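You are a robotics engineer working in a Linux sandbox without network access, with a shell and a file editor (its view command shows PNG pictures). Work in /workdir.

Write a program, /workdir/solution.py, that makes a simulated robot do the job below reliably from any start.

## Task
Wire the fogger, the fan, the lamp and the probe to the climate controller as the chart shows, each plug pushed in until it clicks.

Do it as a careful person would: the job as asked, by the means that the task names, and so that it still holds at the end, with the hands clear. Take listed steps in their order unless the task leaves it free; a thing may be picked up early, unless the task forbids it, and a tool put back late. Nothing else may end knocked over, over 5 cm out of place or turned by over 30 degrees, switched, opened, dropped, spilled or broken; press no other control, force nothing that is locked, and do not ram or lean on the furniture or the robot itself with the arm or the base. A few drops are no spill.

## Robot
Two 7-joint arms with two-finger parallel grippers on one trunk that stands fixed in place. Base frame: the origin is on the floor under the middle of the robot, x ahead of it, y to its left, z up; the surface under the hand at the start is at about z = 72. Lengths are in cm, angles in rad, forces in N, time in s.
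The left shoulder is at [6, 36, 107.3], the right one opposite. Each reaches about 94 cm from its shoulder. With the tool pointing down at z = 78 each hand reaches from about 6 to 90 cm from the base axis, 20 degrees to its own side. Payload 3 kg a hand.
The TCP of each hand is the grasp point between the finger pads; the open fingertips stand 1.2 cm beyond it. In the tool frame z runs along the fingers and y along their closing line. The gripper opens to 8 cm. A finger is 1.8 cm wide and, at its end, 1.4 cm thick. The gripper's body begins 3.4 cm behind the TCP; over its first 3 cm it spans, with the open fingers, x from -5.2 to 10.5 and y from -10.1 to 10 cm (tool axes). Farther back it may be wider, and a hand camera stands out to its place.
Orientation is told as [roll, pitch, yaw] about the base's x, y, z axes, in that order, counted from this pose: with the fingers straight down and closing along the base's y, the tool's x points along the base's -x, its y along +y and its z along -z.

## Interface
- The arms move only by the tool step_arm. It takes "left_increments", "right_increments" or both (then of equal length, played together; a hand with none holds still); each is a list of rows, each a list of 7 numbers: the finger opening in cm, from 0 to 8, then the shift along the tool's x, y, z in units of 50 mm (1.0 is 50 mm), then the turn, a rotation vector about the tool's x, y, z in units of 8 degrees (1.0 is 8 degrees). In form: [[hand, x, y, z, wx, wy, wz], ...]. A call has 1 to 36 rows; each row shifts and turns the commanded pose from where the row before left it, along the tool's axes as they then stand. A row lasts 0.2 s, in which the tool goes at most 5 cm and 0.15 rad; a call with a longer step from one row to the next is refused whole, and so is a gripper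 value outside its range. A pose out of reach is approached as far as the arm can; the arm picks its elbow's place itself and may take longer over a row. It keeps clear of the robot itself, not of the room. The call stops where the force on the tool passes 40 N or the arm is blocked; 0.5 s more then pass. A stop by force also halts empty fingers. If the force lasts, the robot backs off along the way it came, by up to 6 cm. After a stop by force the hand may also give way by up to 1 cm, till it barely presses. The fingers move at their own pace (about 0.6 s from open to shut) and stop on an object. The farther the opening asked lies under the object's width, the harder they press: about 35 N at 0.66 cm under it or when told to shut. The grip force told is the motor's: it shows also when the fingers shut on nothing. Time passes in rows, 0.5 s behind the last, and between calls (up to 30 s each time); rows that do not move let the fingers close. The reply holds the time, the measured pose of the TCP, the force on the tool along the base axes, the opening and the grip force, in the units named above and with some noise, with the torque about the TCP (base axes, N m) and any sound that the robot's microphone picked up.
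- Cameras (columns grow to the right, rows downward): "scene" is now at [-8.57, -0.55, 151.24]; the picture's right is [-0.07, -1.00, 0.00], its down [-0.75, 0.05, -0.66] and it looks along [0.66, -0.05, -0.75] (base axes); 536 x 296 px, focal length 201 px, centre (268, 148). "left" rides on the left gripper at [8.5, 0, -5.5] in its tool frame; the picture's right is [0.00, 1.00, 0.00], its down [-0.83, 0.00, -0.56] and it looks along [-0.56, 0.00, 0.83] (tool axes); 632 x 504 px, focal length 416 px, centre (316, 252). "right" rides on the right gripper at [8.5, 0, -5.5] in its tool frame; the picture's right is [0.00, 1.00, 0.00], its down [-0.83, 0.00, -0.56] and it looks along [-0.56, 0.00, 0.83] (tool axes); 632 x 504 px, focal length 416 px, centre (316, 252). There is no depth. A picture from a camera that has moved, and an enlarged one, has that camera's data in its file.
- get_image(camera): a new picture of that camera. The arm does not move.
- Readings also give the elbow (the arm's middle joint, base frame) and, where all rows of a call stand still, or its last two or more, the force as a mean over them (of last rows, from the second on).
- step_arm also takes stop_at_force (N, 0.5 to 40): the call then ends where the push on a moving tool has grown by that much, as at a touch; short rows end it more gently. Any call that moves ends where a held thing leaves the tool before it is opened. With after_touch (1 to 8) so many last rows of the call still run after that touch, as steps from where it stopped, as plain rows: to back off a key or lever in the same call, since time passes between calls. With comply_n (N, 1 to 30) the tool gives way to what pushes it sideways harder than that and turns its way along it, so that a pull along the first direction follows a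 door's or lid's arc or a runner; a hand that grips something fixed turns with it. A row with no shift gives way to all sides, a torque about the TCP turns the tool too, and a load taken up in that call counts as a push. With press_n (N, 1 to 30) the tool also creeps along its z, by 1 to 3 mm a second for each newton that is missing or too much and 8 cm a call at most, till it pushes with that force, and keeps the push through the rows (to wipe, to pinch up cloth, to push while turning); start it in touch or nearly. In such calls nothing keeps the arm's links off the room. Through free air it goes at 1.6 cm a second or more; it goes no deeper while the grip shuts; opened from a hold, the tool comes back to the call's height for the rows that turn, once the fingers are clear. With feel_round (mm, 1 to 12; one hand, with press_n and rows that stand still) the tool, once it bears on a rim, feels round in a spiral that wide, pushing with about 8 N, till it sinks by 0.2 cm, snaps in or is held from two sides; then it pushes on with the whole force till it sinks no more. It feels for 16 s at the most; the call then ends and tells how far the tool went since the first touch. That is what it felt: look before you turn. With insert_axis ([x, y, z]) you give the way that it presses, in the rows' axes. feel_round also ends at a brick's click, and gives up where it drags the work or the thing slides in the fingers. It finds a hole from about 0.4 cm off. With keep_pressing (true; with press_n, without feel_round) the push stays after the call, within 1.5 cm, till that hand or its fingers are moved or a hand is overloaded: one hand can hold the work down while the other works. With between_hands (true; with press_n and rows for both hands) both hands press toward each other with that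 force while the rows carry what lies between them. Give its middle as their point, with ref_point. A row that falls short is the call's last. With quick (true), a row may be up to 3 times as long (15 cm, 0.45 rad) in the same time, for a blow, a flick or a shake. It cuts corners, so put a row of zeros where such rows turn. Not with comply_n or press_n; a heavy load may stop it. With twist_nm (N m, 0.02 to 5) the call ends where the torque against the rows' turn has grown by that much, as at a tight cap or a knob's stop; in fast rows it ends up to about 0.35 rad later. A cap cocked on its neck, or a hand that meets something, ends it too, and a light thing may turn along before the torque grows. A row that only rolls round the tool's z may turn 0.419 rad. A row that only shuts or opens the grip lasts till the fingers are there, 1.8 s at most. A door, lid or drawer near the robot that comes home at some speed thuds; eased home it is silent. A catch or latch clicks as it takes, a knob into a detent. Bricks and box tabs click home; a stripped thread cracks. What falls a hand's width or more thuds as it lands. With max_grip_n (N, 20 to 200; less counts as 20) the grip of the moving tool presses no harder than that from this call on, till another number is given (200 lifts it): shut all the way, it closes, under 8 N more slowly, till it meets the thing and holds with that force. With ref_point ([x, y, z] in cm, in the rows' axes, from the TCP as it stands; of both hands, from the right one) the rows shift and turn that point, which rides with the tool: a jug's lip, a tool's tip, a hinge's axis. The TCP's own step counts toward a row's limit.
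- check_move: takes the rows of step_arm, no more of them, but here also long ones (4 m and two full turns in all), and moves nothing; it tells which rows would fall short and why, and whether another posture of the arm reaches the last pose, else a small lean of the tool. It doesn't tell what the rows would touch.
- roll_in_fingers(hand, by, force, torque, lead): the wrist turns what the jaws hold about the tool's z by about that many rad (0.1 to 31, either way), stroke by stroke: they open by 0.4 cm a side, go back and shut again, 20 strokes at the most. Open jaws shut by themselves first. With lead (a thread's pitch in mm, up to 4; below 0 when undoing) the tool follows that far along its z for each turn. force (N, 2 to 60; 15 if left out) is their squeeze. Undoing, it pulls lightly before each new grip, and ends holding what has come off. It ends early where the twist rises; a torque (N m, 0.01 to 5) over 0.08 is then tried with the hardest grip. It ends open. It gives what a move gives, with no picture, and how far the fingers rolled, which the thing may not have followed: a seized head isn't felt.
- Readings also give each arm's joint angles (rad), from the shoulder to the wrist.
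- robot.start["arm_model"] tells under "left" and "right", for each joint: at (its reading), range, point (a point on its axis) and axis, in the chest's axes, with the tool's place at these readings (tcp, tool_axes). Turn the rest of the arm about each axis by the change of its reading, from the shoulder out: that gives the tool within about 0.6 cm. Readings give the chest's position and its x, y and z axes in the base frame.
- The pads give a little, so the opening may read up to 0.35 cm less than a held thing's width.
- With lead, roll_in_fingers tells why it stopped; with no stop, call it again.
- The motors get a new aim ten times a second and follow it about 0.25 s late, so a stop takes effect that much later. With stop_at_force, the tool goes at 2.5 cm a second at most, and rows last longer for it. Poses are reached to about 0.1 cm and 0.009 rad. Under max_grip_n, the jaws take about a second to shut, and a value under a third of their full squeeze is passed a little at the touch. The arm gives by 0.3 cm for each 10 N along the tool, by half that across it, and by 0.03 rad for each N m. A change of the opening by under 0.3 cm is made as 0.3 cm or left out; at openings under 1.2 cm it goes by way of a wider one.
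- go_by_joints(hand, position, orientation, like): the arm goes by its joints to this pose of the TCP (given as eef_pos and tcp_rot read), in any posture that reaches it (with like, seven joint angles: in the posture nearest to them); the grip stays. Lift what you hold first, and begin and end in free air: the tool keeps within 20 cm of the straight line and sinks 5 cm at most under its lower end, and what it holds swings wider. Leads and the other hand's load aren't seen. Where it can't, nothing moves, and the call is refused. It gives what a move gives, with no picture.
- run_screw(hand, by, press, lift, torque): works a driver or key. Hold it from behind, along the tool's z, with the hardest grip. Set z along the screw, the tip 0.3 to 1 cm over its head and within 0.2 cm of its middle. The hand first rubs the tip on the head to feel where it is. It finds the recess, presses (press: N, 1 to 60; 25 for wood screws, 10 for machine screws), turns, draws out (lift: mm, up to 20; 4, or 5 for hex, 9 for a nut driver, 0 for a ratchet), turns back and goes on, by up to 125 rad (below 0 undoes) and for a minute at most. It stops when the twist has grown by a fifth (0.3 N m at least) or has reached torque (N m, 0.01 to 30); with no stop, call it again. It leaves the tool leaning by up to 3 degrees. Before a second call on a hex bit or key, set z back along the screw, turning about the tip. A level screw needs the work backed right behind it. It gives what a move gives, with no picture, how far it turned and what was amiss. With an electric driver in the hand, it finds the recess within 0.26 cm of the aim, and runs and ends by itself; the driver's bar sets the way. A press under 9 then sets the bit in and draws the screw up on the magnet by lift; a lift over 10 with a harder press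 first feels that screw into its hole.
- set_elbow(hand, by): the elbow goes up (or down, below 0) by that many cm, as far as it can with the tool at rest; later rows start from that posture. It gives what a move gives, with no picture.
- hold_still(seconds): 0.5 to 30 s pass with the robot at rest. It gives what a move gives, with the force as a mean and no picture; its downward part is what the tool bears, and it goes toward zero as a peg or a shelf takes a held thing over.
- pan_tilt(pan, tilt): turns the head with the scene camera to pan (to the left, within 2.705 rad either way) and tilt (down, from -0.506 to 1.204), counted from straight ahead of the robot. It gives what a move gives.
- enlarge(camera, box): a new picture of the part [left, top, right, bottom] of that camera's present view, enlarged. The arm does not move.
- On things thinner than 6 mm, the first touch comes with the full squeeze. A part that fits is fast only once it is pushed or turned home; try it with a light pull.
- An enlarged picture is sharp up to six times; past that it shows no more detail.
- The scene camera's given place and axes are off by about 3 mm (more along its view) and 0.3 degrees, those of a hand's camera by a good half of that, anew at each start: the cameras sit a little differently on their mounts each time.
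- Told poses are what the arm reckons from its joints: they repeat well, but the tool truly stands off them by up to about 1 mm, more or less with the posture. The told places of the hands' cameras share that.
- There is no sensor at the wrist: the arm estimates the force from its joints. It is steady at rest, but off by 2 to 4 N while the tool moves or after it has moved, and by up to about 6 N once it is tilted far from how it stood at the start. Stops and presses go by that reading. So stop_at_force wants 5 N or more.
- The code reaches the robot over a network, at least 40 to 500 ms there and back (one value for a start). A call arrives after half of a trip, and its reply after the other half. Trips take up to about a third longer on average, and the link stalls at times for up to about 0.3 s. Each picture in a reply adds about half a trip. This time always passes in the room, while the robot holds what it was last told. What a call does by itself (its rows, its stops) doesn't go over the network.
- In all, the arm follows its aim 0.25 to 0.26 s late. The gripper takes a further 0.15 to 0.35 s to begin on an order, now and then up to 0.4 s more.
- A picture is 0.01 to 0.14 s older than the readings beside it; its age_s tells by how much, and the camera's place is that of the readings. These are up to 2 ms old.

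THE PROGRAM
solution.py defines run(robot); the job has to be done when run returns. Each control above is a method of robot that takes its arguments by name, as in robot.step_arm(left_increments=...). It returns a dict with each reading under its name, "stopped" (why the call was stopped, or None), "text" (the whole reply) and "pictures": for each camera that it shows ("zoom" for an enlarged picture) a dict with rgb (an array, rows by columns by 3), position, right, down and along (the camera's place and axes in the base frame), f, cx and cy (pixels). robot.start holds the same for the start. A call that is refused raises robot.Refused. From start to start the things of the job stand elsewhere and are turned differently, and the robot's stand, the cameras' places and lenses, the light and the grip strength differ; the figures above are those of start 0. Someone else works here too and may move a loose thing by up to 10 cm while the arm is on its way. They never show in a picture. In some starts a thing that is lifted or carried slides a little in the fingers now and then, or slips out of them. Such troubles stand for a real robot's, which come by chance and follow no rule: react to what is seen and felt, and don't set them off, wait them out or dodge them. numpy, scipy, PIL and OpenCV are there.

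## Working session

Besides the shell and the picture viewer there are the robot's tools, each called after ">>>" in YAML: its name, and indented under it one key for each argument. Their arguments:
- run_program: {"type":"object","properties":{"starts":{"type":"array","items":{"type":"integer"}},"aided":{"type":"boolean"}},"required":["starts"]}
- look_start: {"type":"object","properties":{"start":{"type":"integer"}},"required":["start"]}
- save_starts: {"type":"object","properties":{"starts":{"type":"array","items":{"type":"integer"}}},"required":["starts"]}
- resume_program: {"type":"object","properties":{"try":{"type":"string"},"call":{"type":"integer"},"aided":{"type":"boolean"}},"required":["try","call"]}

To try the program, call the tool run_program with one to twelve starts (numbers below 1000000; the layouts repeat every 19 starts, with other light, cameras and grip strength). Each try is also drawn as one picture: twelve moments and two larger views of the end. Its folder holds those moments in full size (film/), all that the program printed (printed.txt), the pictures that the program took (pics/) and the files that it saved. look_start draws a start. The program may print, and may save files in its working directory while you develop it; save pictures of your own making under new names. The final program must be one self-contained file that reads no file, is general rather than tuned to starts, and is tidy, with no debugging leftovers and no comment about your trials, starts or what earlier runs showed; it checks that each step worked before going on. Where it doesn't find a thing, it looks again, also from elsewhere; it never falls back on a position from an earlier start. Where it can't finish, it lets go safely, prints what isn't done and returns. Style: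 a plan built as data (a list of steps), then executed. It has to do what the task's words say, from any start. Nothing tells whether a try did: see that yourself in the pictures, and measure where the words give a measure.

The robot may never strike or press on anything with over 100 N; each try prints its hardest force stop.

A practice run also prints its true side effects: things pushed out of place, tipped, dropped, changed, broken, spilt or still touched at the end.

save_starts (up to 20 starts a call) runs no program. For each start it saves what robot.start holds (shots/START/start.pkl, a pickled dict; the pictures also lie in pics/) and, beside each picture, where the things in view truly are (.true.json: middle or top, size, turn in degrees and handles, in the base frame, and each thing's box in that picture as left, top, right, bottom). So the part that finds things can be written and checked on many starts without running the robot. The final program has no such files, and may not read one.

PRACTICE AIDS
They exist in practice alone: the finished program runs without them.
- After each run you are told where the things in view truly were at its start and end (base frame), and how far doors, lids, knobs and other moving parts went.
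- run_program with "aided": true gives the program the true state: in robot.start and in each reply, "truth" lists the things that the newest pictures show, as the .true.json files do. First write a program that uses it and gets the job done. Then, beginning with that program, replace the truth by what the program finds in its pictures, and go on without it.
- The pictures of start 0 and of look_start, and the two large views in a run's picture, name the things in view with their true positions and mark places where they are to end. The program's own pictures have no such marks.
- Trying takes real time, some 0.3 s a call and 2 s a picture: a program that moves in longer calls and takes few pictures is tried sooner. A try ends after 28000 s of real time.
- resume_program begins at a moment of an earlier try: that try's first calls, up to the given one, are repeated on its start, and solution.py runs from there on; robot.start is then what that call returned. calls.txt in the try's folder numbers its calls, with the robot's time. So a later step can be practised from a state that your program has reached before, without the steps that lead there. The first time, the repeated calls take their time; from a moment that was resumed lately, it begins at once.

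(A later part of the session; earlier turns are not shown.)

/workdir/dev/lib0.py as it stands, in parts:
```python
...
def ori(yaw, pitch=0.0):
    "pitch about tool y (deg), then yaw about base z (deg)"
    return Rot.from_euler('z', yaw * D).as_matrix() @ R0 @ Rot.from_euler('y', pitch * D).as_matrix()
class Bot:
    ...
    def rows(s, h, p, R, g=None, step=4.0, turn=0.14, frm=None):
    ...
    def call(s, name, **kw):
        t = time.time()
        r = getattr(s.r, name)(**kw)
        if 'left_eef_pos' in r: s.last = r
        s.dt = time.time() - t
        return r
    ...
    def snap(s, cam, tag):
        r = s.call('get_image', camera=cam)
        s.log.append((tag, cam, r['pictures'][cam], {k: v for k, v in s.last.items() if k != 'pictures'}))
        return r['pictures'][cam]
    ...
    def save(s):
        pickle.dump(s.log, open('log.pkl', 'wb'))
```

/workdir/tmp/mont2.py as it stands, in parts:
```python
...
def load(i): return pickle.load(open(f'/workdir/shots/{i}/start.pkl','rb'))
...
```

View /workdir/tmp/a.png

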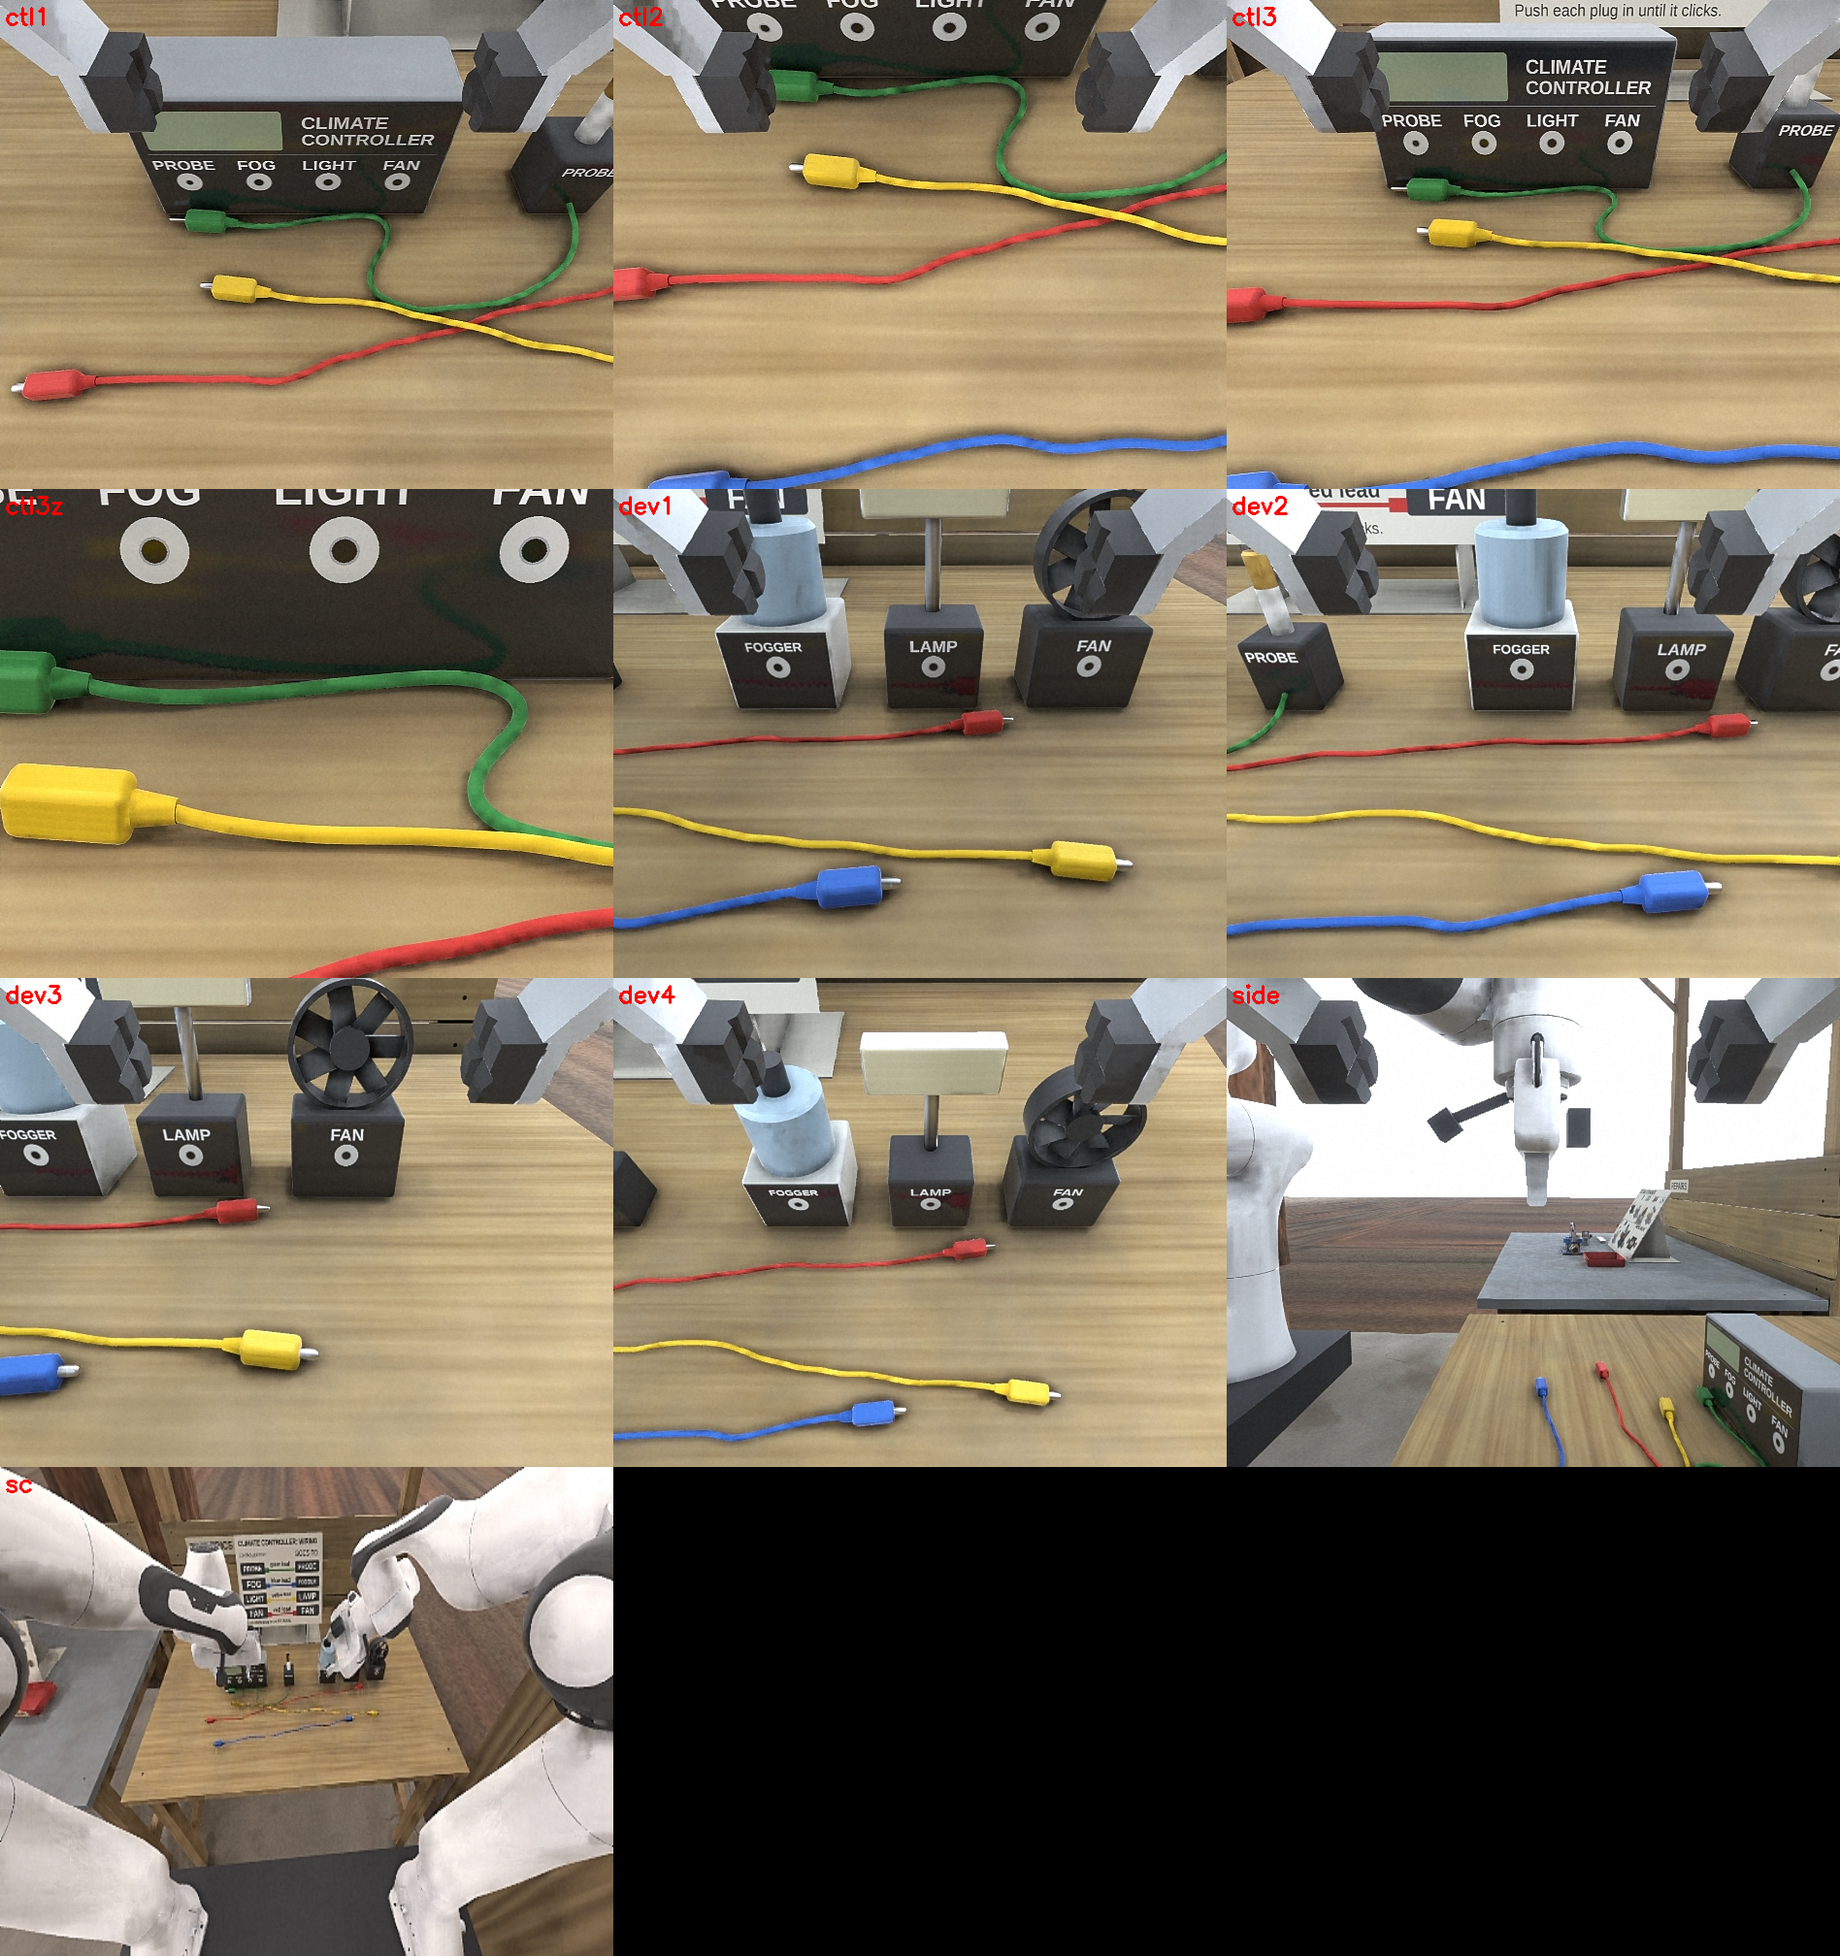

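```bash
cd /workdir; cat > tmp/m1.py <<'E'
import pickle,numpy as np,cv2
L={t:(p,r) for t,c,p,r in pickle.load(open('runs/003_start0/log.pkl','rb'))}
def ray(p,u,v):
    d=p['along']+p['right']*(u-p['cx'])/p['f']+p['down']*(v-p['cy'])/p['f']; return d/np.linalg.norm(d)
def rings(p):
    g=cv2.cvtColor(p['rgb'],cv2.COLOR_RGB2GRAY)
    m=(g>130).astype(np.uint8)
    cs,h=cv2.findContours(m,cv2.RETR_CCOMP,cv2.CHAIN_APPROX_NONE)
    out=[]
    for i,c in enumerate(cs):
        if h[0][i][3]<0 and h[0][i][2]>=0 and len(c)>20:
            e=cv2.fitEllipse(c); a=cv2.contourArea(c)
            hole=cv2.contourArea(cs[h[0][i][2]])
            if a>120 and abs(a/(np.pi/4*e[1][0]*e[1][1])-1)<0.04 and hole/a<0.25: out.append((e[0][0]+.5,e[0][1]+.5,max(e[1])+1,hole/a))
    return sorted(out)
def tri(obs):
    A=np.zeros((3,3));b=np.zeros(3)
    for p,u,v in obs:
        d=ray(p,u,v);M=np.eye(3)-np.outer(d,d);A+=M;b+=M@p['position']
    return np.linalg.solve(A,b)
R={t:rings(L[t][0]) for t in L}
for t in R: print(t,np.round(R[t],2).tolist())
for k in range(4):
    o=[(L[t][0],)+R[t][k][:2] for t in('ctl1','ctl2','ctl3') if len(R[t])==4]
    X=tri(o);print(X.round(2),[round(R[t][k][2]*((X-L[t][0]['position'])@L[t][0]['along'])/416.3,2) for t in('ctl1','ctl3')])
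for k in range(3):
    o=[(L[t][0],)+R[t][k][:2] for t in('dev1','dev3','dev4') if len(R[t])==3]
    X=tri(o);print(X.round(2),[round(R[t][k][2]*((X-L[t][0]['position'])@L[t][0]['along'])/416.3,2) for t in('dev1','dev4')])
# rectified side view of the left hand
p,r=L['side']
def proj(p,X):
    d=X-p['position'];z=d@p['along'];return np.stack([p['cx']+p['f']*(d@p['right'])/z-.5,p['cy']+p['f']*(d@p['down'])/z-.5],-1)
T=np.array(r['left_eef_pos']);print(T)
s=30
xs=np.arange(-16,14,1/s);zs=np.arange(22,-4,-1/s)
X=np.stack(np.broadcast_arrays(T[0]+xs[None],T[1]+0*xs[None],T[2]+zs[:,None]),-1)
uv=proj(p,X).astype(np.float32)
im=cv2.remap(p['rgb'],uv[...,0],uv[...,1],cv2.INTER_CUBIC)
for k in range(-16,14,2):
    cv2.line(im,((k+16)*s,0),((k+16)*s,2000),(255,0,0),1);cv2.putText(im,str(-k),((k+16)*s,12),0,.4,(0,0,255))
for k in range(-4,22,2):
    cv2.line(im,(0,(22-k)*s),(2000,(22-k)*s),(255,0,0),1);cv2.putText(im,str(-k),(0,(22-k)*s),0,.4,(0,0,255))
cv2.imwrite('tmp/a.png',im[...,::-1])
E
python3 tmp/m1.py
```

```text
ctl1 [[158.27, 231.37, 164.25, 0.0], [222.49, 316.6, 26.26, 0.23], [293.85, 316.67, 26.02, 0.21], [364.98, 316.57, 26.22, 0.21], [436.34, 316.48, 26.64, 0.12]]
ctl2 [[190.01, 476.5, 37.85, 0.2], [285.45, 476.38, 35.17, 0.17], [380.57, 476.23, 35.73, 0.17], [475.72, 476.16, 39.32, 0.1]]
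ctl3 [[147.8, 276.81, 192.4, 0.0], [226.8, 356.96, 26.67, 0.19], [296.78, 356.85, 25.7, 0.19], [366.65, 356.82, 25.87, 0.19], [436.98, 356.66, 27.26, 0.1]]
ctl3z [[81.33, 441.6, 74.65, 0.15], [277.06, 441.24, 72.11, 0.15], [472.63, 440.75, 72.73, 0.15]]
dev1 [[141.83, 321.43, 25.92, 0.21], [461.97, 320.28, 25.67, 0.21]]
dev2 [[167.31, 317.71, 26.04, 0.22], [327.74, 318.16, 24.18, 0.19]]
dev3 [[275.1, 321.21, 24.47, 0.18], [435.16, 321.52, 25.37, 0.2], [594.75, 321.66, 28.32, 0.18]]
dev4 [[168.69, 271.13, 21.98, 0.23], [304.97, 271.01, 20.41, 0.24], [441.3, 270.89, 21.77, 0.23]]
side []
sc []Traceback (most recent call last):
  File "/workdir/tmp/m1.py", line 25, in <module>
    X=tri(o);print(X.round(2),[round(R[t][k][2]*((X-L[t][0]['position'])@L[t][0]['along'])/416.3,2) for t in('ctl1','ctl3')])
  File "/workdir/tmp/m1.py", line 20, in tri
    return np.linalg.solve(A,b)
           ~~~~~~~~~~~~~~~^^^^^
    r = gufunc(a, b, signature=signature)
    raise LinAlgError("Singular matrix")
numpy.linalg.LinAlgError: Singular matrix
```

View /workdir/tmp/a.png

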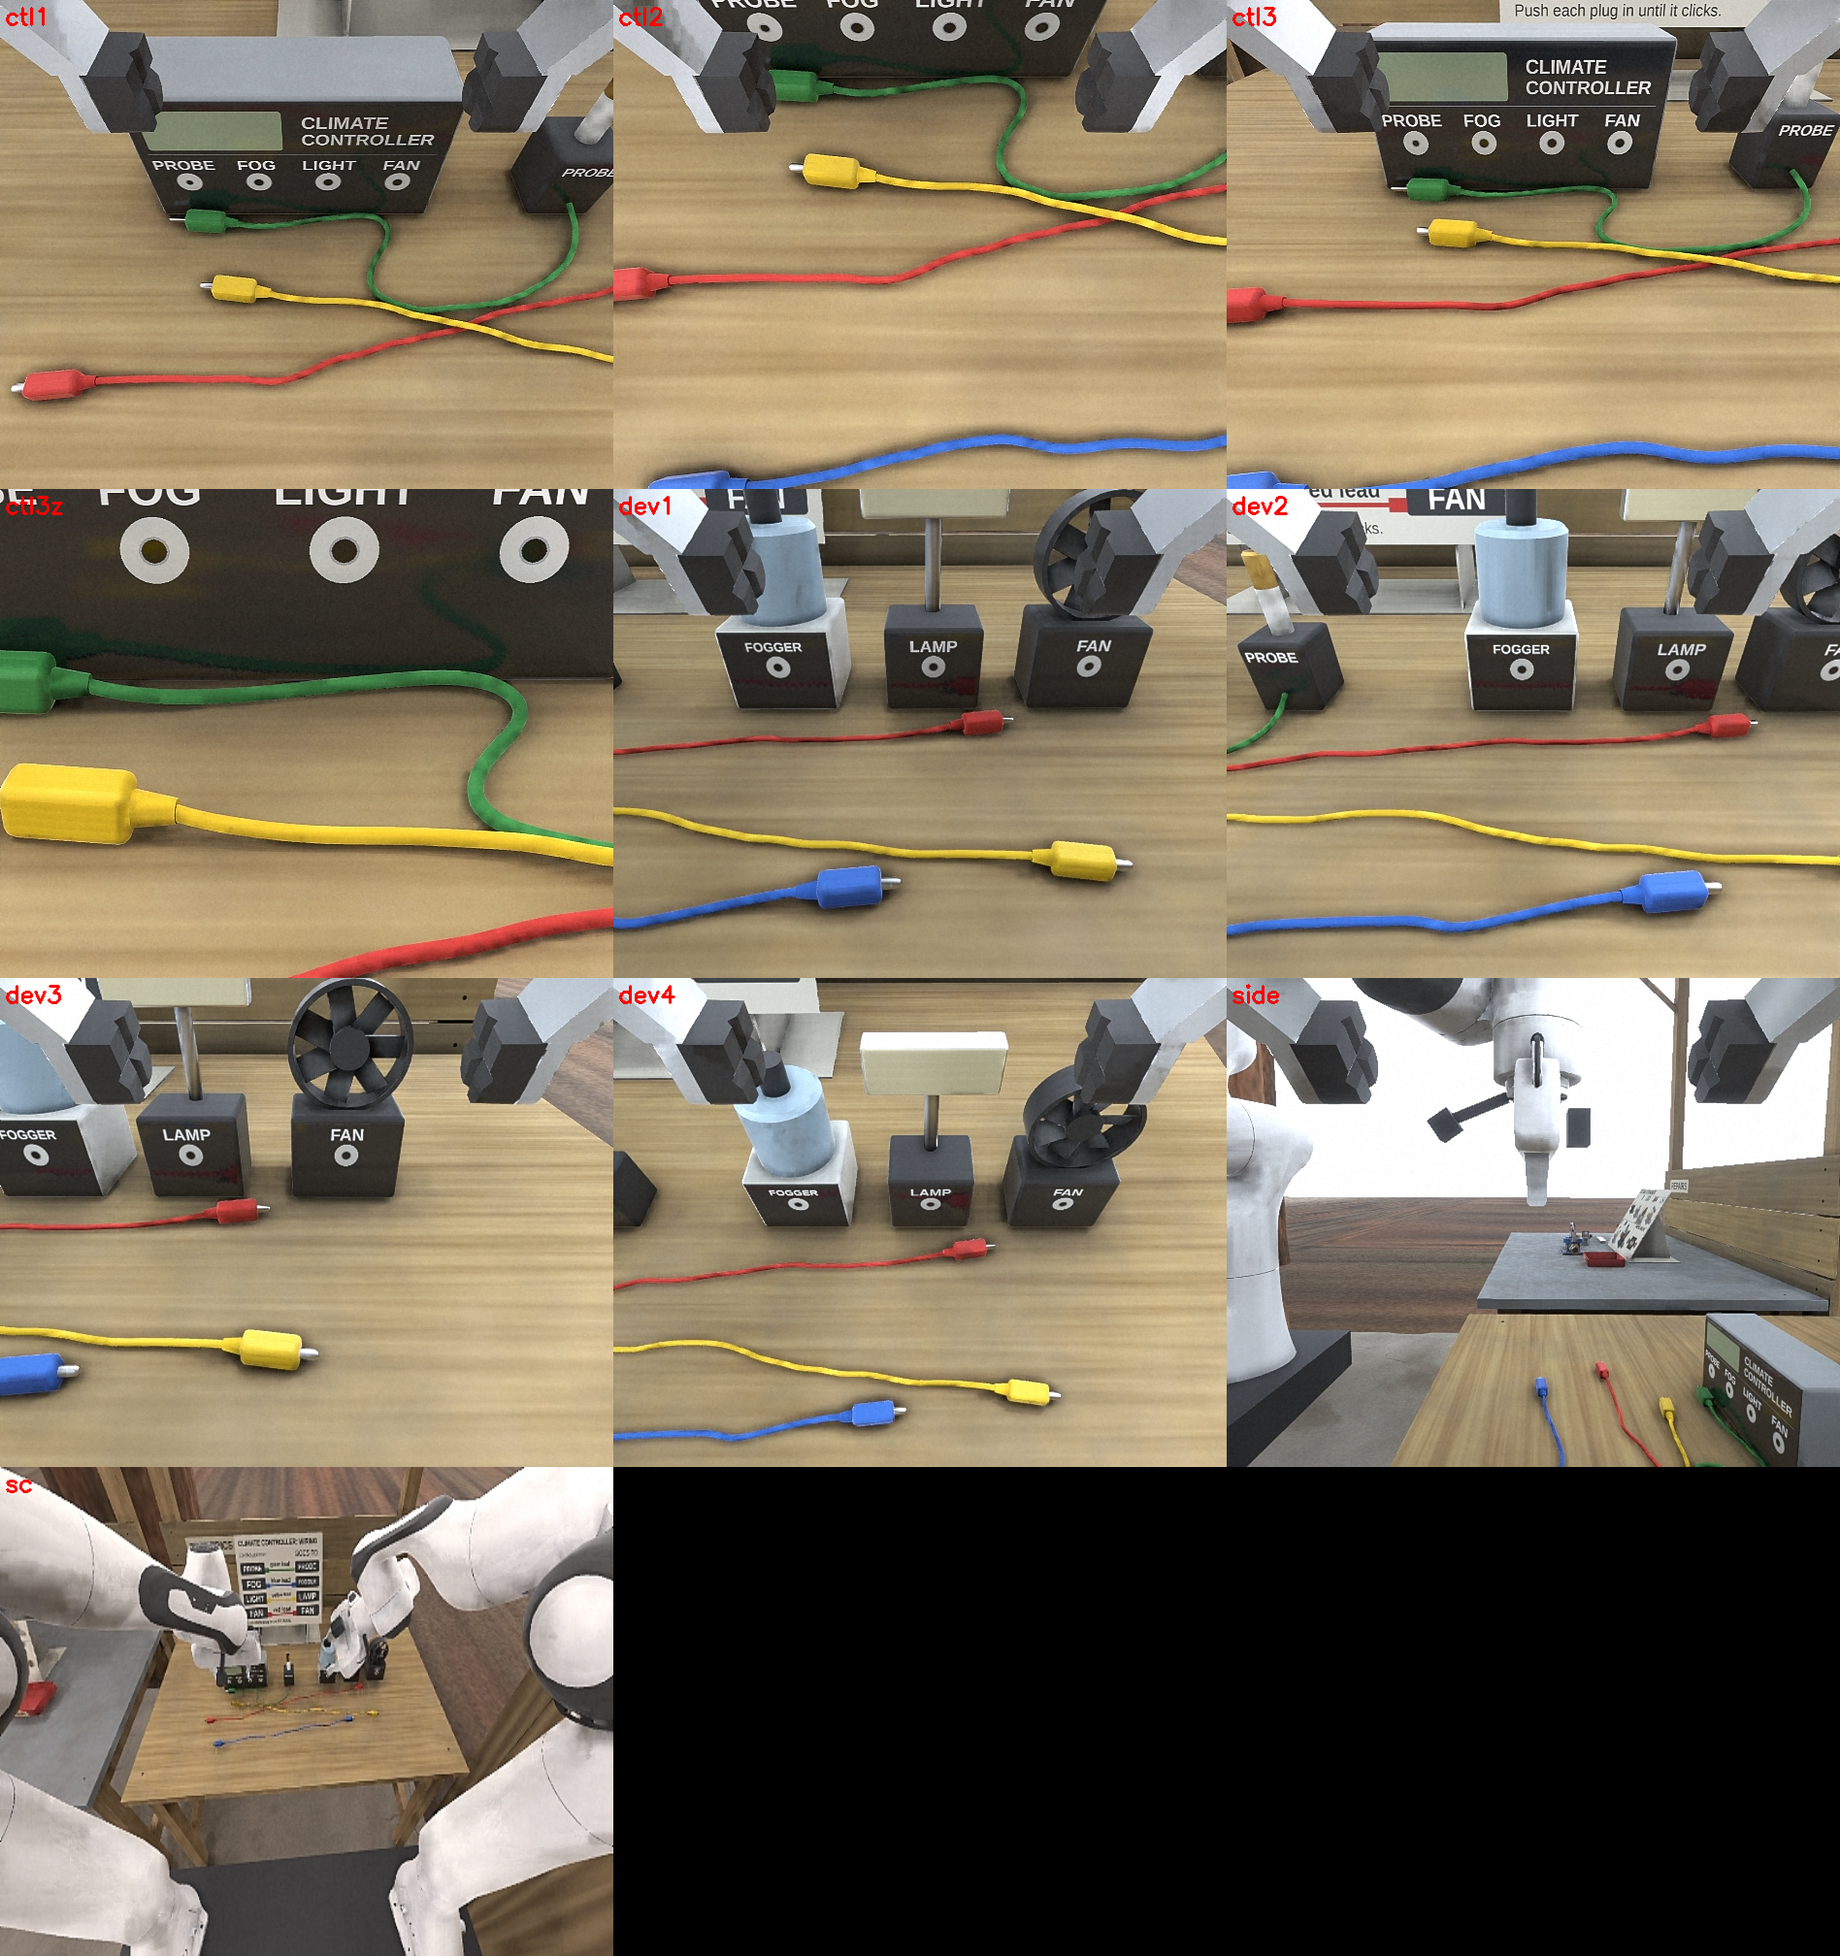

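```bash
cd /workdir; sed -i 's/if a>120 and/if 120<a<5000 and/; s/for t in(.dev1.,.dev3.,.dev4.) if/for t in("dev3","dev4") if/; s/for t in(.dev1.,.dev4.)/for t in("dev3","dev4")/' tmp/m1.py; python3 tmp/m1.py | tail -9
```

```text
sc []
[73.6  15.38 75.94] [np.float64(1.84), np.float64(1.9)]
[73.6  20.37 75.93] [np.float64(1.82), np.float64(1.83)]
[73.58 25.35 75.94] [np.float64(1.84), np.float64(1.84)]
[73.59 30.34 75.93] [np.float64(1.87), np.float64(1.94)]
[ 73.39 -41.13  76.16] [np.float64(1.84), np.float64(1.94)]
[ 73.4  -29.08  76.16] [np.float64(1.91), np.float64(1.8)]
[ 73.43 -17.02  76.13] [np.float64(2.14), np.float64(1.93)]
[ 50.04  20.   100.03]
```

View /workdir/tmp/a.png

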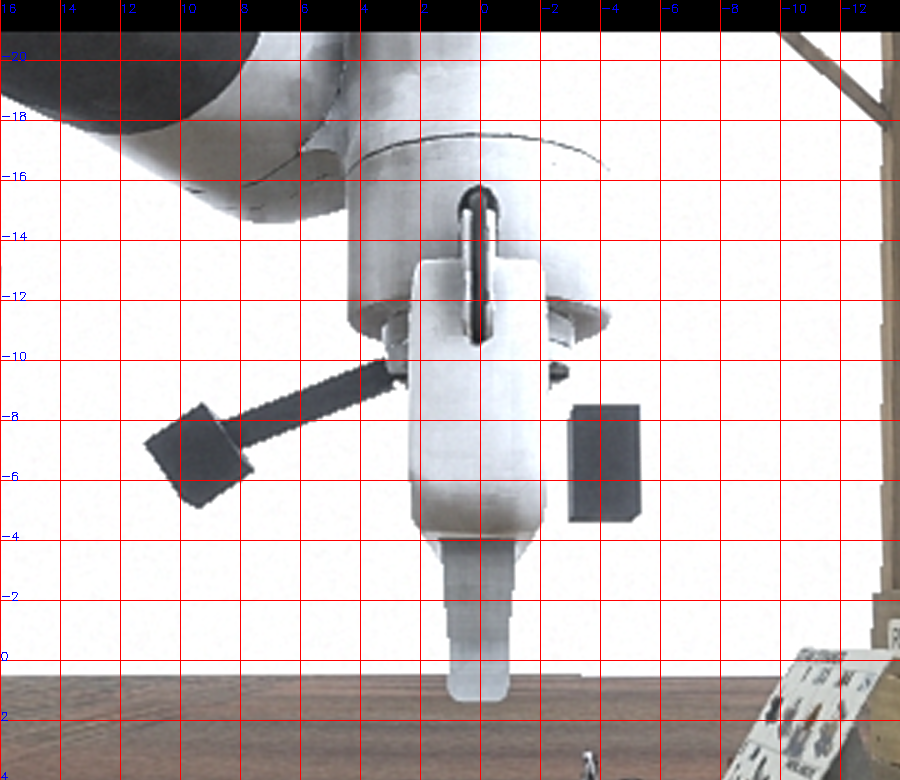

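```bash
cd /workdir; cat > dev/e2.py <<'E'
def both(b, L, R_):
    rl = b.rows('left', np.array(L[0], float), L[1]); rr = b.rows('right', np.array(R_[0], float), R_[1])
    n = max(len(rl), len(rr))
    rl += [[8, 0, 0, 0, 0, 0, 0]] * (n - len(rl)); rr += [[8, 0, 0, 0, 0, 0, 0]] * (n - len(rr))
    r = b.call('step_arm', left_increments=rl, right_increments=rr)
    print(r['left_eef_pos'], r['right_eef_pos'], r['stopped'])
def run(robot):
    b = Bot(robot)
    T = []
    both(b, ([50, 27, 108], ori(0, 12)), ([50, -30, 108], ori(0, 12)))
    b.snap('left', 'L0'); b.snap('right', 'R0'); b.snap('scene', 'S0')
    both(b, ([52, 27, 96], ori(0, -10)), ([52, -30, 96], ori(0, -10)))
    b.snap('left', 'L1'); b.snap('right', 'R1')
    b.save()
E
cat dev/lib0.py dev/e2.py > solution.py
cat > tmp/m2.py <<'E'
exec(open('tmp/m1.py').read().split('R={')[0])
def proj(p,X):
    d=X-p['position'];z=d@p['along'];return np.stack([p['cx']+p['f']*(d@p['right'])/z-.5,p['cy']+p['f']*(d@p['down'])/z-.5],-1)
# clicked in the 1870-wide montage (upright); convert to raw pixels
k=1896/1870
def px(tag,x,y):
    i=['ctl1','ctl2','ctl3','ctl3z','dev1','dev2','dev3','dev4','side'].index(tag)
    return (L[tag][0],632-(x*k-632*(i%3)),504-(y*k-504*(i//3)))
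def onx(o,x):
    d=ray(*o);return (o[0]['position']+d*(x-o[0]['position'][0])/d[0]).round(1)
def onz(o,x):
    d=ray(*o);return (o[0]['position']+d*(x-o[0]['position'][2])/d[2]).round(1)
print('ctl top right front',tri([px('ctl1',470,101),px('ctl3',1704,41)]).round(1), onx(px('ctl1',470,101),73.55))
print('ctl bottom right',onz(px('ctl1',432,216),72),'left',onz(px('ctl1',172,217),72),'back top',onz(px('ctl1',450,37),83))
print('probe',onz(px('ctl1',530,216),72),onz(px('dev2',1288,720),72),onz(px('dev2',1345,720),72),onx(px('dev2',1330,655),73.5),'tip',tri([px('dev2',1272,562),px('ctl1',622,50)]).round(1))
print('fogger base',onx(px('dev2',1490,645),73.45),onx(px('dev2',1604,645),73.45),onz(px('dev2',1497,719),72),'cyl top front',tri([px('dev2',1548,547),px('dev4',790,1143)]).round(1),'nozzle',tri([px('dev4',781,1076),px('dev4',781,1076)[:1]+(0,0)]).round(1))
print('lamp base',onx(px('dev1',898,642),73.45),onx(px('dev1',1000,642),73.45),'head low front',tri([px('dev1',877,525),px('dev4',880,1113)]).round(1),tri([px('dev1',1024,525),px('dev4',1018,1113)]).round(1), tri([px('dev3',199,1021),px('dev4',1018,1113)]).round(1))
print('fan base',onx(px('dev3',294,1139),73.45),onx(px('dev3',411,1139),73.45),'hub',tri([px('dev3',354,1066),px('dev4',1101,1147)]).round(1))
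h=tri([px('dev3',354,1066),px('dev4',1101,1147)]);print('fan top',onx(px('dev3',355,995),h[0]),onx(px('dev3',293,1066),h[0]))
h=tri([px('dev1',877,525),px('dev4',880,1113)]);print('lamp top',onx(px('dev4',874,1063),h[0]))
print('nozzle top',onx(px('dev4',781,1076),77.5))
E
python3 tmp/m2.py
```

```text
ctl top right front [74.  12.6 82.7] [73.6 12.9 83. ]
ctl bottom right [74.  12.4 72. ] left [73.9 33.  72. ] back top [80.2 12.8 83. ]
probe [74.   4.6 72. ] [74.1  4.7 72. ] [74.2 -0.  72. ] [73.5 -1.1 78.1] tip [77.4  3.2 83.7]
fogger base [ 73.4 -12.9  78.9] [ 73.4 -21.2  79. ] [ 74.4 -12.7  72. ] cyl top front [ 74.  -17.4  85.2] nozzle [ 51.4 -28.  105.7]
lamp base [ 73.4 -25.3  79. ] [ 73.4 -32.7  79. ] head low front [ 75.9 -24.1  86.2] [ 76.  -34.   86.2] [ 73.  -32.4  87.5]
fan base [ 73.4 -36.8  79. ] [ 73.4 -45.3  79. ] hub [ 75.3 -41.   83.5]
fan top [ 75.3 -40.8  87.8] [ 75.3 -36.8  83.5]
lamp top [ 75.9 -24.1  90.2]
nozzle top [ 77.5 -17.2  88.2]
```

>>> run_program:
  starts: [0,1,2,3,4,5,6,7,8,9]

```text
start 0: the program ran to its end; ended at 4 s after 7 calls; force stops 0; side effects: none; picture: runs/004_start0/film.png
truly, at the start (base frame, cm): blue lead middle [53.8, 3.8, 72.2]; blue plug middle [50.8, 32.1, 72.7], turned 6.0 degrees; blue plug middle [56.6, -24.6, 72.7], turned -174.0 degrees; yellow lead middle [62.0, -4.5, 72.3]; yellow plug middle [66.5, 27.0, 72.7], turned -7.0 degrees; yellow plug middle [58.1, -36.2, 72.7], turned 172.0 degrees; red lead middle [65.6, 2.4, 72.2]; red plug middle [60.0, 37.3, 72.7], turned 5.0 degrees; red plug middle [70.7, -32.6, 72.7], turned -171.0 degrees; green lead middle [69.4, 13.7, 72.4]; green plug middle [72.5, 30.1, 72.7], turned -4.0 degrees
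truly, at the end (base frame, cm): blue lead middle [53.8, 3.8, 72.2]; blue plug middle [50.8, 32.1, 72.7], turned 6.0 degrees; blue plug middle [56.6, -24.6, 72.7], turned -174.0 degrees; yellow lead middle [62.0, -4.5, 72.3]; yellow plug middle [66.5, 27.0, 72.7], turned -7.0 degrees; yellow plug middle [58.1, -36.2, 72.7], turned 172.0 degrees; red lead middle [65.6, 2.4, 72.2]; red plug middle [60.0, 37.3, 72.7], turned 5.0 degrees; red plug middle [70.7, -32.6, 72.7], turned -171.0 degrees; green lead middle [69.4, 13.7, 72.4]; green plug middle [72.5, 30.1, 72.7], turned -4.0 degrees
[49.99, 27.0, 107.99] [49.95, -29.96, 108.03] None
[52.01, 26.94, 96.02] [52.05, -30.03, 95.96] None

start 1: the program ran to its end; ended at 3 s after 7 calls; force stops 0; side effects: none; picture: runs/004_start1/film.png
truly, at the start (base frame, cm): blue lead middle [42.4, 5.3, 72.2]; blue plug middle [43.6, 33.8, 72.7], turned -2.0 degrees; blue plug middle [41.2, -23.1, 72.7], turned 178.0 degrees; yellow lead middle [51.2, 0.1, 72.3]; yellow plug middle [47.6, 31.9, 72.7], turned 6.0 degrees; yellow plug middle [56.3, -31.3, 72.8], turned -163.0 degrees; red lead middle [54.5, -5.1, 72.2]; red plug middle [55.1, 30.4, 72.7], turned -1.0 degrees; red plug middle [53.8, -40.4, 72.7], turned -176.0 degrees; green lead middle [61.1, 19.7, 72.4]; green plug middle [60.4, 41.6, 72.7], turned 4.0 degrees; wiring chart middle [90.0, -2.8, 90.3], turned -74.0 degrees
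truly, at the end (base frame, cm): blue lead middle [42.4, 5.3, 72.2]; blue plug middle [43.6, 33.8, 72.7], turned -2.0 degrees; blue plug middle [41.2, -23.1, 72.7], turned 178.0 degrees; yellow lead middle [51.2, 0.1, 72.3]; yellow plug middle [47.6, 31.9, 72.7], turned 6.0 degrees; yellow plug middle [56.3, -31.3, 72.8], turned -163.0 degrees; red lead middle [54.5, -5.1, 72.2]; red plug middle [55.1, 30.4, 72.7], turned -1.0 degrees; red plug middle [53.8, -40.4, 72.7], turned -176.0 degrees; green lead middle [61.1, 19.7, 72.4]; green plug middle [60.4, 41.6, 72.7], turned 4.0 degrees
[50.01, 27.03, 107.99] [50.01, -29.99, 107.96] None
[51.97, 26.89, 96.06] [52.01, -29.98, 96.06] None

start 2: the program ran to its end; ended at 4 s after 7 calls; force stops 0; side effects: none; picture: runs/004_start2/film.png
truly, at the start (base frame, cm): blue lead middle [60.8, -0.8, 72.2]; blue plug middle [60.7, 27.7, 72.7], turned 0.0 degrees; blue plug middle [60.8, -29.3, 72.7], turned -180.0 degrees; yellow lead middle [63.6, -16.6, 72.3]; yellow plug middle [63.1, 15.4, 72.7], turned -2.0 degrees; yellow plug middle [65.2, -48.5, 72.7], turned -177.0 degrees; red lead middle [48.0, 1.6, 72.2]; red plug middle [42.6, 36.7, 72.7], turned 9.0 degrees; red plug middle [53.4, -33.5, 72.7], turned -171.0 degrees; green lead middle [65.2, 12.3, 72.3]; green plug middle [65.8, 32.6, 72.7], turned 1.0 degrees
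truly, at the end (base frame, cm): blue lead middle [60.8, -0.8, 72.2]; blue plug middle [60.7, 27.7, 72.7], turned 0.0 degrees; blue plug middle [60.8, -29.3, 72.7], turned -180.0 degrees; yellow lead middle [63.6, -16.6, 72.3]; yellow plug middle [63.1, 15.4, 72.7], turned -2.0 degrees; yellow plug middle [65.2, -48.5, 72.7], turned -177.0 degrees; red lead middle [48.0, 1.6, 72.2]; red plug middle [42.6, 36.7, 72.7], turned 9.0 degrees; red plug middle [53.4, -33.5, 72.7], turned -171.0 degrees; green lead middle [65.2, 12.3, 72.3]; green plug middle [65.8, 32.6, 72.7], turned 1.0 degrees
[49.98, 27.02, 108.01] [49.96, -29.95, 108.05] None
[51.97, 26.98, 96.09] [51.91, -30.11, 96.04] None

start 3: the program ran to its end; ended at 4 s after 7 calls; force stops 0; side effects: none; picture: runs/004_start3/film.png
truly, at the start (base frame, cm): blue lead middle [49.5, 9.5, 72.2]; blue plug middle [51.4, 37.8, 72.7], turned -3.0 degrees; blue plug middle [47.5, -18.9, 72.7], turned 176.0 degrees; yellow lead middle [51.1, -3.3, 72.2]; yellow plug middle [53.8, 28.5, 72.7], turned -6.0 degrees; yellow plug middle [47.5, -35.0, 72.7], turned 174.0 degrees; red lead middle [51.9, -0.9, 72.4]; red plug middle [47.6, 34.2, 72.7], turned 3.0 degrees; red plug middle [54.5, -36.1, 72.7], turned -174.0 degrees; green lead middle [62.3, 16.8, 72.3]; green plug middle [65.5, 37.3, 72.7], turned -7.0 degrees
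truly, at the end (base frame, cm): blue lead middle [49.5, 9.5, 72.2]; blue plug middle [51.4, 37.8, 72.7], turned -3.0 degrees; blue plug middle [47.5, -18.9, 72.7], turned 176.0 degrees; yellow lead middle [51.1, -3.3, 72.2]; yellow plug middle [53.8, 28.5, 72.7], turned -6.0 degrees; yellow plug middle [47.5, -35.0, 72.7], turned 174.0 degrees; red lead middle [51.9, -0.9, 72.4]; red plug middle [47.6, 34.2, 72.7], turned 3.0 degrees; red plug middle [54.5, -36.1, 72.7], turned -174.0 degrees; green lead middle [62.3, 16.8, 72.3]; green plug middle [65.5, 37.3, 72.7], turned -7.0 degrees
[50.05, 27.02, 108.01] [49.94, -30.1, 108.04] None
[51.92, 26.96, 96.03] [52.04, -29.93, 95.99] None

start 4: the program ran to its end; ended at 4 s after 7 calls; force stops 0; side effects: none; picture: runs/004_start4/film.png
truly, at the start (base frame, cm): blue lead middle [47.8, -7.9, 72.2]; blue plug middle [41.9, 19.9, 72.7], turned 8.0 degrees; blue plug middle [54.0, -35.7, 72.7], turned -167.0 degrees; yellow lead middle [48.3, -21.9, 72.3]; yellow plug middle [52.2, 9.3, 72.7], turned 4.0 degrees; yellow plug middle [46.5, -53.5, 72.7], turned 173.0 degrees; red lead middle [46.0, -2.7, 72.3]; red plug middle [48.9, 32.4, 72.7], turned -5.0 degrees; red plug middle [42.7, -37.9, 72.7], turned 175.0 degrees; green lead middle [59.2, -2.2, 72.3]; green plug middle [62.2, 16.1, 72.7], turned -6.0 degrees
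truly, at the end (base frame, cm): blue lead middle [47.8, -7.9, 72.2]; blue plug middle [41.9, 19.9, 72.7], turned 8.0 degrees; blue plug middle [54.0, -35.7, 72.7], turned -167.0 degrees; yellow lead middle [48.3, -21.9, 72.3]; yellow plug middle [52.2, 9.3, 72.7], turned 4.0 degrees; yellow plug middle [46.5, -53.5, 72.7], turned 173.0 degrees; red lead middle [46.0, -2.7, 72.3]; red plug middle [48.9, 32.4, 72.7], turned -5.0 degrees; red plug middle [42.7, -37.9, 72.7], turned 175.0 degrees; green lead middle [59.2, -2.2, 72.3]; green plug middle [62.2, 16.1, 72.7], turned -6.0 degrees
[50.0, 26.98, 107.93] [49.92, -30.02, 107.99] None
[51.94, 27.01, 96.05] [52.07, -29.98, 96.01] None

start 5: the program ran to its end; ended at 5 s after 7 calls; force stops 0; side effects: none; picture: runs/004_start5/film.png
truly, at the start (base frame, cm): blue lead middle [62.6, 2.1, 72.2]; blue plug middle [59.8, 30.4, 72.7], turned 6.0 degrees; blue plug middle [65.3, -26.3, 72.7], turned -174.0 degrees; yellow lead middle [57.8, -5.3, 72.2]; yellow plug middle [52.7, 26.2, 72.7], turned 9.0 degrees; yellow plug middle [63.1, -36.9, 72.7], turned -171.0 degrees; red lead middle [47.8, 17.7, 72.2]; green lead middle [65.2, 23.8, 72.3]; green plug middle [62.3, 45.1, 72.7], turned 5.0 degrees
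truly, at the end (base frame, cm): blue lead middle [62.6, 2.1, 72.2]; blue plug middle [59.8, 30.4, 72.7], turned 6.0 degrees; blue plug middle [65.3, -26.3, 72.7], turned -174.0 degrees; yellow lead middle [57.8, -5.3, 72.2]; yellow plug middle [52.7, 26.2, 72.7], turned 9.0 degrees; yellow plug middle [63.1, -36.9, 72.7], turned -171.0 degrees; red lead middle [47.8, 17.7, 72.2]; red plug middle [54.4, -17.2, 72.7], turned -169.0 degrees; green lead middle [65.2, 23.8, 72.3]; green plug middle [62.3, 45.1, 72.7], turned 5.0 degrees
[49.97, 27.01, 108.0] [49.94, -30.01, 108.0] None
[51.99, 26.98, 96.04] [51.99, -30.0, 96.03] None

start 6: the program ran to its end; ended at 5 s after 7 calls; force stops 0; side effects: none; picture: runs/004_start6/film.png
truly, at the start (base frame, cm): blue lead middle [54.7, -0.1, 72.3]; blue plug middle [48.5, 27.7, 72.7], turned 11.0 degrees; blue plug middle [60.2, -27.9, 72.7], turned -168.0 degrees; yellow lead middle [55.6, -10.7, 72.2]; yellow plug middle [58.8, 20.9, 72.7], turned 1.0 degrees; yellow plug middle [53.5, -42.4, 72.7], turned 178.0 degrees; red lead middle [44.2, 1.1, 72.2]; red plug middle [44.3, 36.6, 72.7], turned 0.0 degrees; green lead middle [61.3, 19.4, 72.4]; green plug middle [61.4, 41.3, 72.7], turned 2.0 degrees; wiring chart middle [87.6, -5.7, 90.3], turned -79.0 degrees
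truly, at the end (base frame, cm): blue lead middle [54.7, -0.1, 72.3]; blue plug middle [48.5, 27.7, 72.7], turned 11.0 degrees; blue plug middle [60.2, -27.9, 72.7], turned -168.0 degrees; yellow lead middle [55.6, -10.7, 72.2]; yellow plug middle [58.8, 20.9, 72.7], turned 1.0 degrees; yellow plug middle [53.5, -42.4, 72.7], turned 178.0 degrees; red lead middle [44.2, 1.1, 72.2]; green lead middle [61.3, 19.4, 72.4]; green plug middle [61.4, 41.3, 72.7], turned 2.0 degrees; wiring chart middle [87.6, -5.7, 90.3], turned -79.0 degrees
[49.99, 26.94, 108.03] [49.93, -30.03, 108.01] None
[52.06, 27.04, 95.96] [52.17, -29.99, 96.02] None

start 7: the program ran to its end; ended at 3 s after 7 calls; force stops 0; side effects: none; picture: runs/004_start7/film.png
truly, at the start (base frame, cm): blue lead middle [59.6, -1.7, 72.2]; blue plug middle [54.6, 26.3, 72.7], turned 9.0 degrees; blue plug middle [64.5, -29.8, 72.7], turned -170.0 degrees; yellow lead middle [56.9, -13.6, 72.3]; yellow plug middle [57.4, 18.4, 72.9], turned -5.0 degrees; yellow plug middle [57.7, -45.6, 72.7], turned -179.0 degrees; red lead middle [49.3, 2.2, 72.2]; red plug middle [55.4, 37.2, 72.7], turned -12.0 degrees; red plug middle [43.2, -32.7, 72.7], turned 170.0 degrees; green lead middle [71.1, 8.5, 72.3]; green plug middle [69.1, 29.6, 72.7], turned 6.0 degrees
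truly, at the end (base frame, cm): blue lead middle [59.6, -1.7, 72.2]; blue plug middle [54.6, 26.3, 72.7], turned 9.0 degrees; blue plug middle [64.5, -29.8, 72.7], turned -170.0 degrees; yellow lead middle [56.9, -13.6, 72.3]; yellow plug middle [57.4, 18.4, 72.9], turned -5.0 degrees; yellow plug middle [57.7, -45.6, 72.7], turned -179.0 degrees; red lead middle [49.3, 2.2, 72.2]; red plug middle [55.4, 37.2, 72.7], turned -12.0 degrees; red plug middle [43.2, -32.7, 72.7], turned 170.0 degrees; green lead middle [71.1, 8.5, 72.3]; green plug middle [69.1, 29.6, 72.7], turned 6.0 degrees
[50.06, 26.97, 108.04] [49.95, -30.03, 107.97] None
[52.02, 27.14, 95.96] [52.13, -29.93, 96.09] None

start 8: the program ran to its end; ended at 7 s after 7 calls; force stops 0; side effects: none; picture: runs/004_start8/film.png
truly, at the start (base frame, cm): blue lead middle [56.5, -1.6, 72.2]; blue plug middle [57.8, 26.9, 72.7], turned -3.0 degrees; blue plug middle [56.8, -30.0, 72.7], turned -176.0 degrees; yellow lead middle [52.3, -20.3, 72.3]; yellow plug middle [47.5, 11.2, 72.7], turned 1.0 degrees; yellow plug middle [57.3, -51.9, 72.7], turned -171.0 degrees; red lead middle [50.3, -1.5, 72.2]; red plug middle [49.8, 33.9, 72.7], turned 1.0 degrees; red plug middle [50.6, -36.9, 72.7], turned -180.0 degrees; green lead middle [61.7, 10.7, 72.5]; green plug middle [61.3, 32.6, 72.7], turned -6.0 degrees
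truly, at the end (base frame, cm): blue lead middle [56.5, -1.6, 72.2]; blue plug middle [57.8, 26.9, 72.7], turned -3.0 degrees; blue plug middle [56.8, -30.0, 72.7], turned -176.0 degrees; yellow lead middle [52.3, -20.3, 72.3]; yellow plug middle [47.5, 11.2, 72.7], turned 1.0 degrees; yellow plug middle [57.3, -51.9, 72.7], turned -171.0 degrees; red lead middle [50.3, -1.5, 72.2]; red plug middle [49.8, 33.9, 72.7], turned 1.0 degrees; red plug middle [50.6, -36.9, 72.7], turned -180.0 degrees; green lead middle [61.7, 10.7, 72.5]; green plug middle [61.3, 32.6, 72.7], turned -6.0 degrees; wiring chart middle [90.7, -10.4, 90.3], turned -97.0 degrees
[50.01, 26.98, 108.0] [49.94, -29.99, 107.99] None
[52.1, 26.9, 96.05] [52.01, -30.01, 96.0] None

start 9: the program ran to its end; ended at 4 s after 7 calls; force stops 0; side effects: none; picture: runs/004_start9/film.png
truly, at the start (base frame, cm): blue lead middle [56.7, 6.2, 72.2]; blue plug middle [59.7, 34.5, 72.7], turned -8.0 degrees; blue plug middle [54.3, -22.2, 72.7], turned 176.0 degrees; yellow lead middle [46.0, 0.7, 72.2]; yellow plug middle [46.2, 32.7, 72.7], turned 0.0 degrees; yellow plug middle [45.9, -31.2, 72.7], turned 180.0 degrees; red lead middle [38.3, 15.2, 72.2]; red plug middle [44.9, 50.1, 72.7], turned -11.0 degrees; red plug middle [31.6, -19.6, 72.7], turned 169.0 degrees; green lead middle [60.8, 23.6, 72.4]; green plug middle [57.2, 37.8, 72.7], turned -23.0 degrees; wiring chart middle [88.0, 5.3, 90.3], turned -70.0 degrees
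truly, at the end (base frame, cm): blue lead middle [56.7, 6.2, 72.2]; blue plug middle [59.7, 34.5, 72.7], turned -8.0 degrees; blue plug middle [54.3, -22.2, 72.7], turned 176.0 degrees; yellow lead middle [46.0, 0.7, 72.2]; yellow plug middle [46.2, 32.7, 72.7], turned 0.0 degrees; yellow plug middle [45.9, -31.2, 72.7], turned 180.0 degrees; red lead middle [38.3, 15.2, 72.2]; red plug middle [44.9, 50.1, 72.7], turned -11.0 degrees; red plug middle [31.6, -19.6, 72.7], turned 169.0 degrees; green lead middle [60.8, 23.6, 72.4]; green plug middle [57.2, 37.8, 72.7], turned -23.0 degrees; wiring chart middle [88.0, 5.3, 90.3], turned -70.0 degrees
[50.01, 27.01, 108.05] [49.94, -30.06, 108.03] None
[51.91, 26.92, 96.02] [52.0, -30.04, 96.01] None
```

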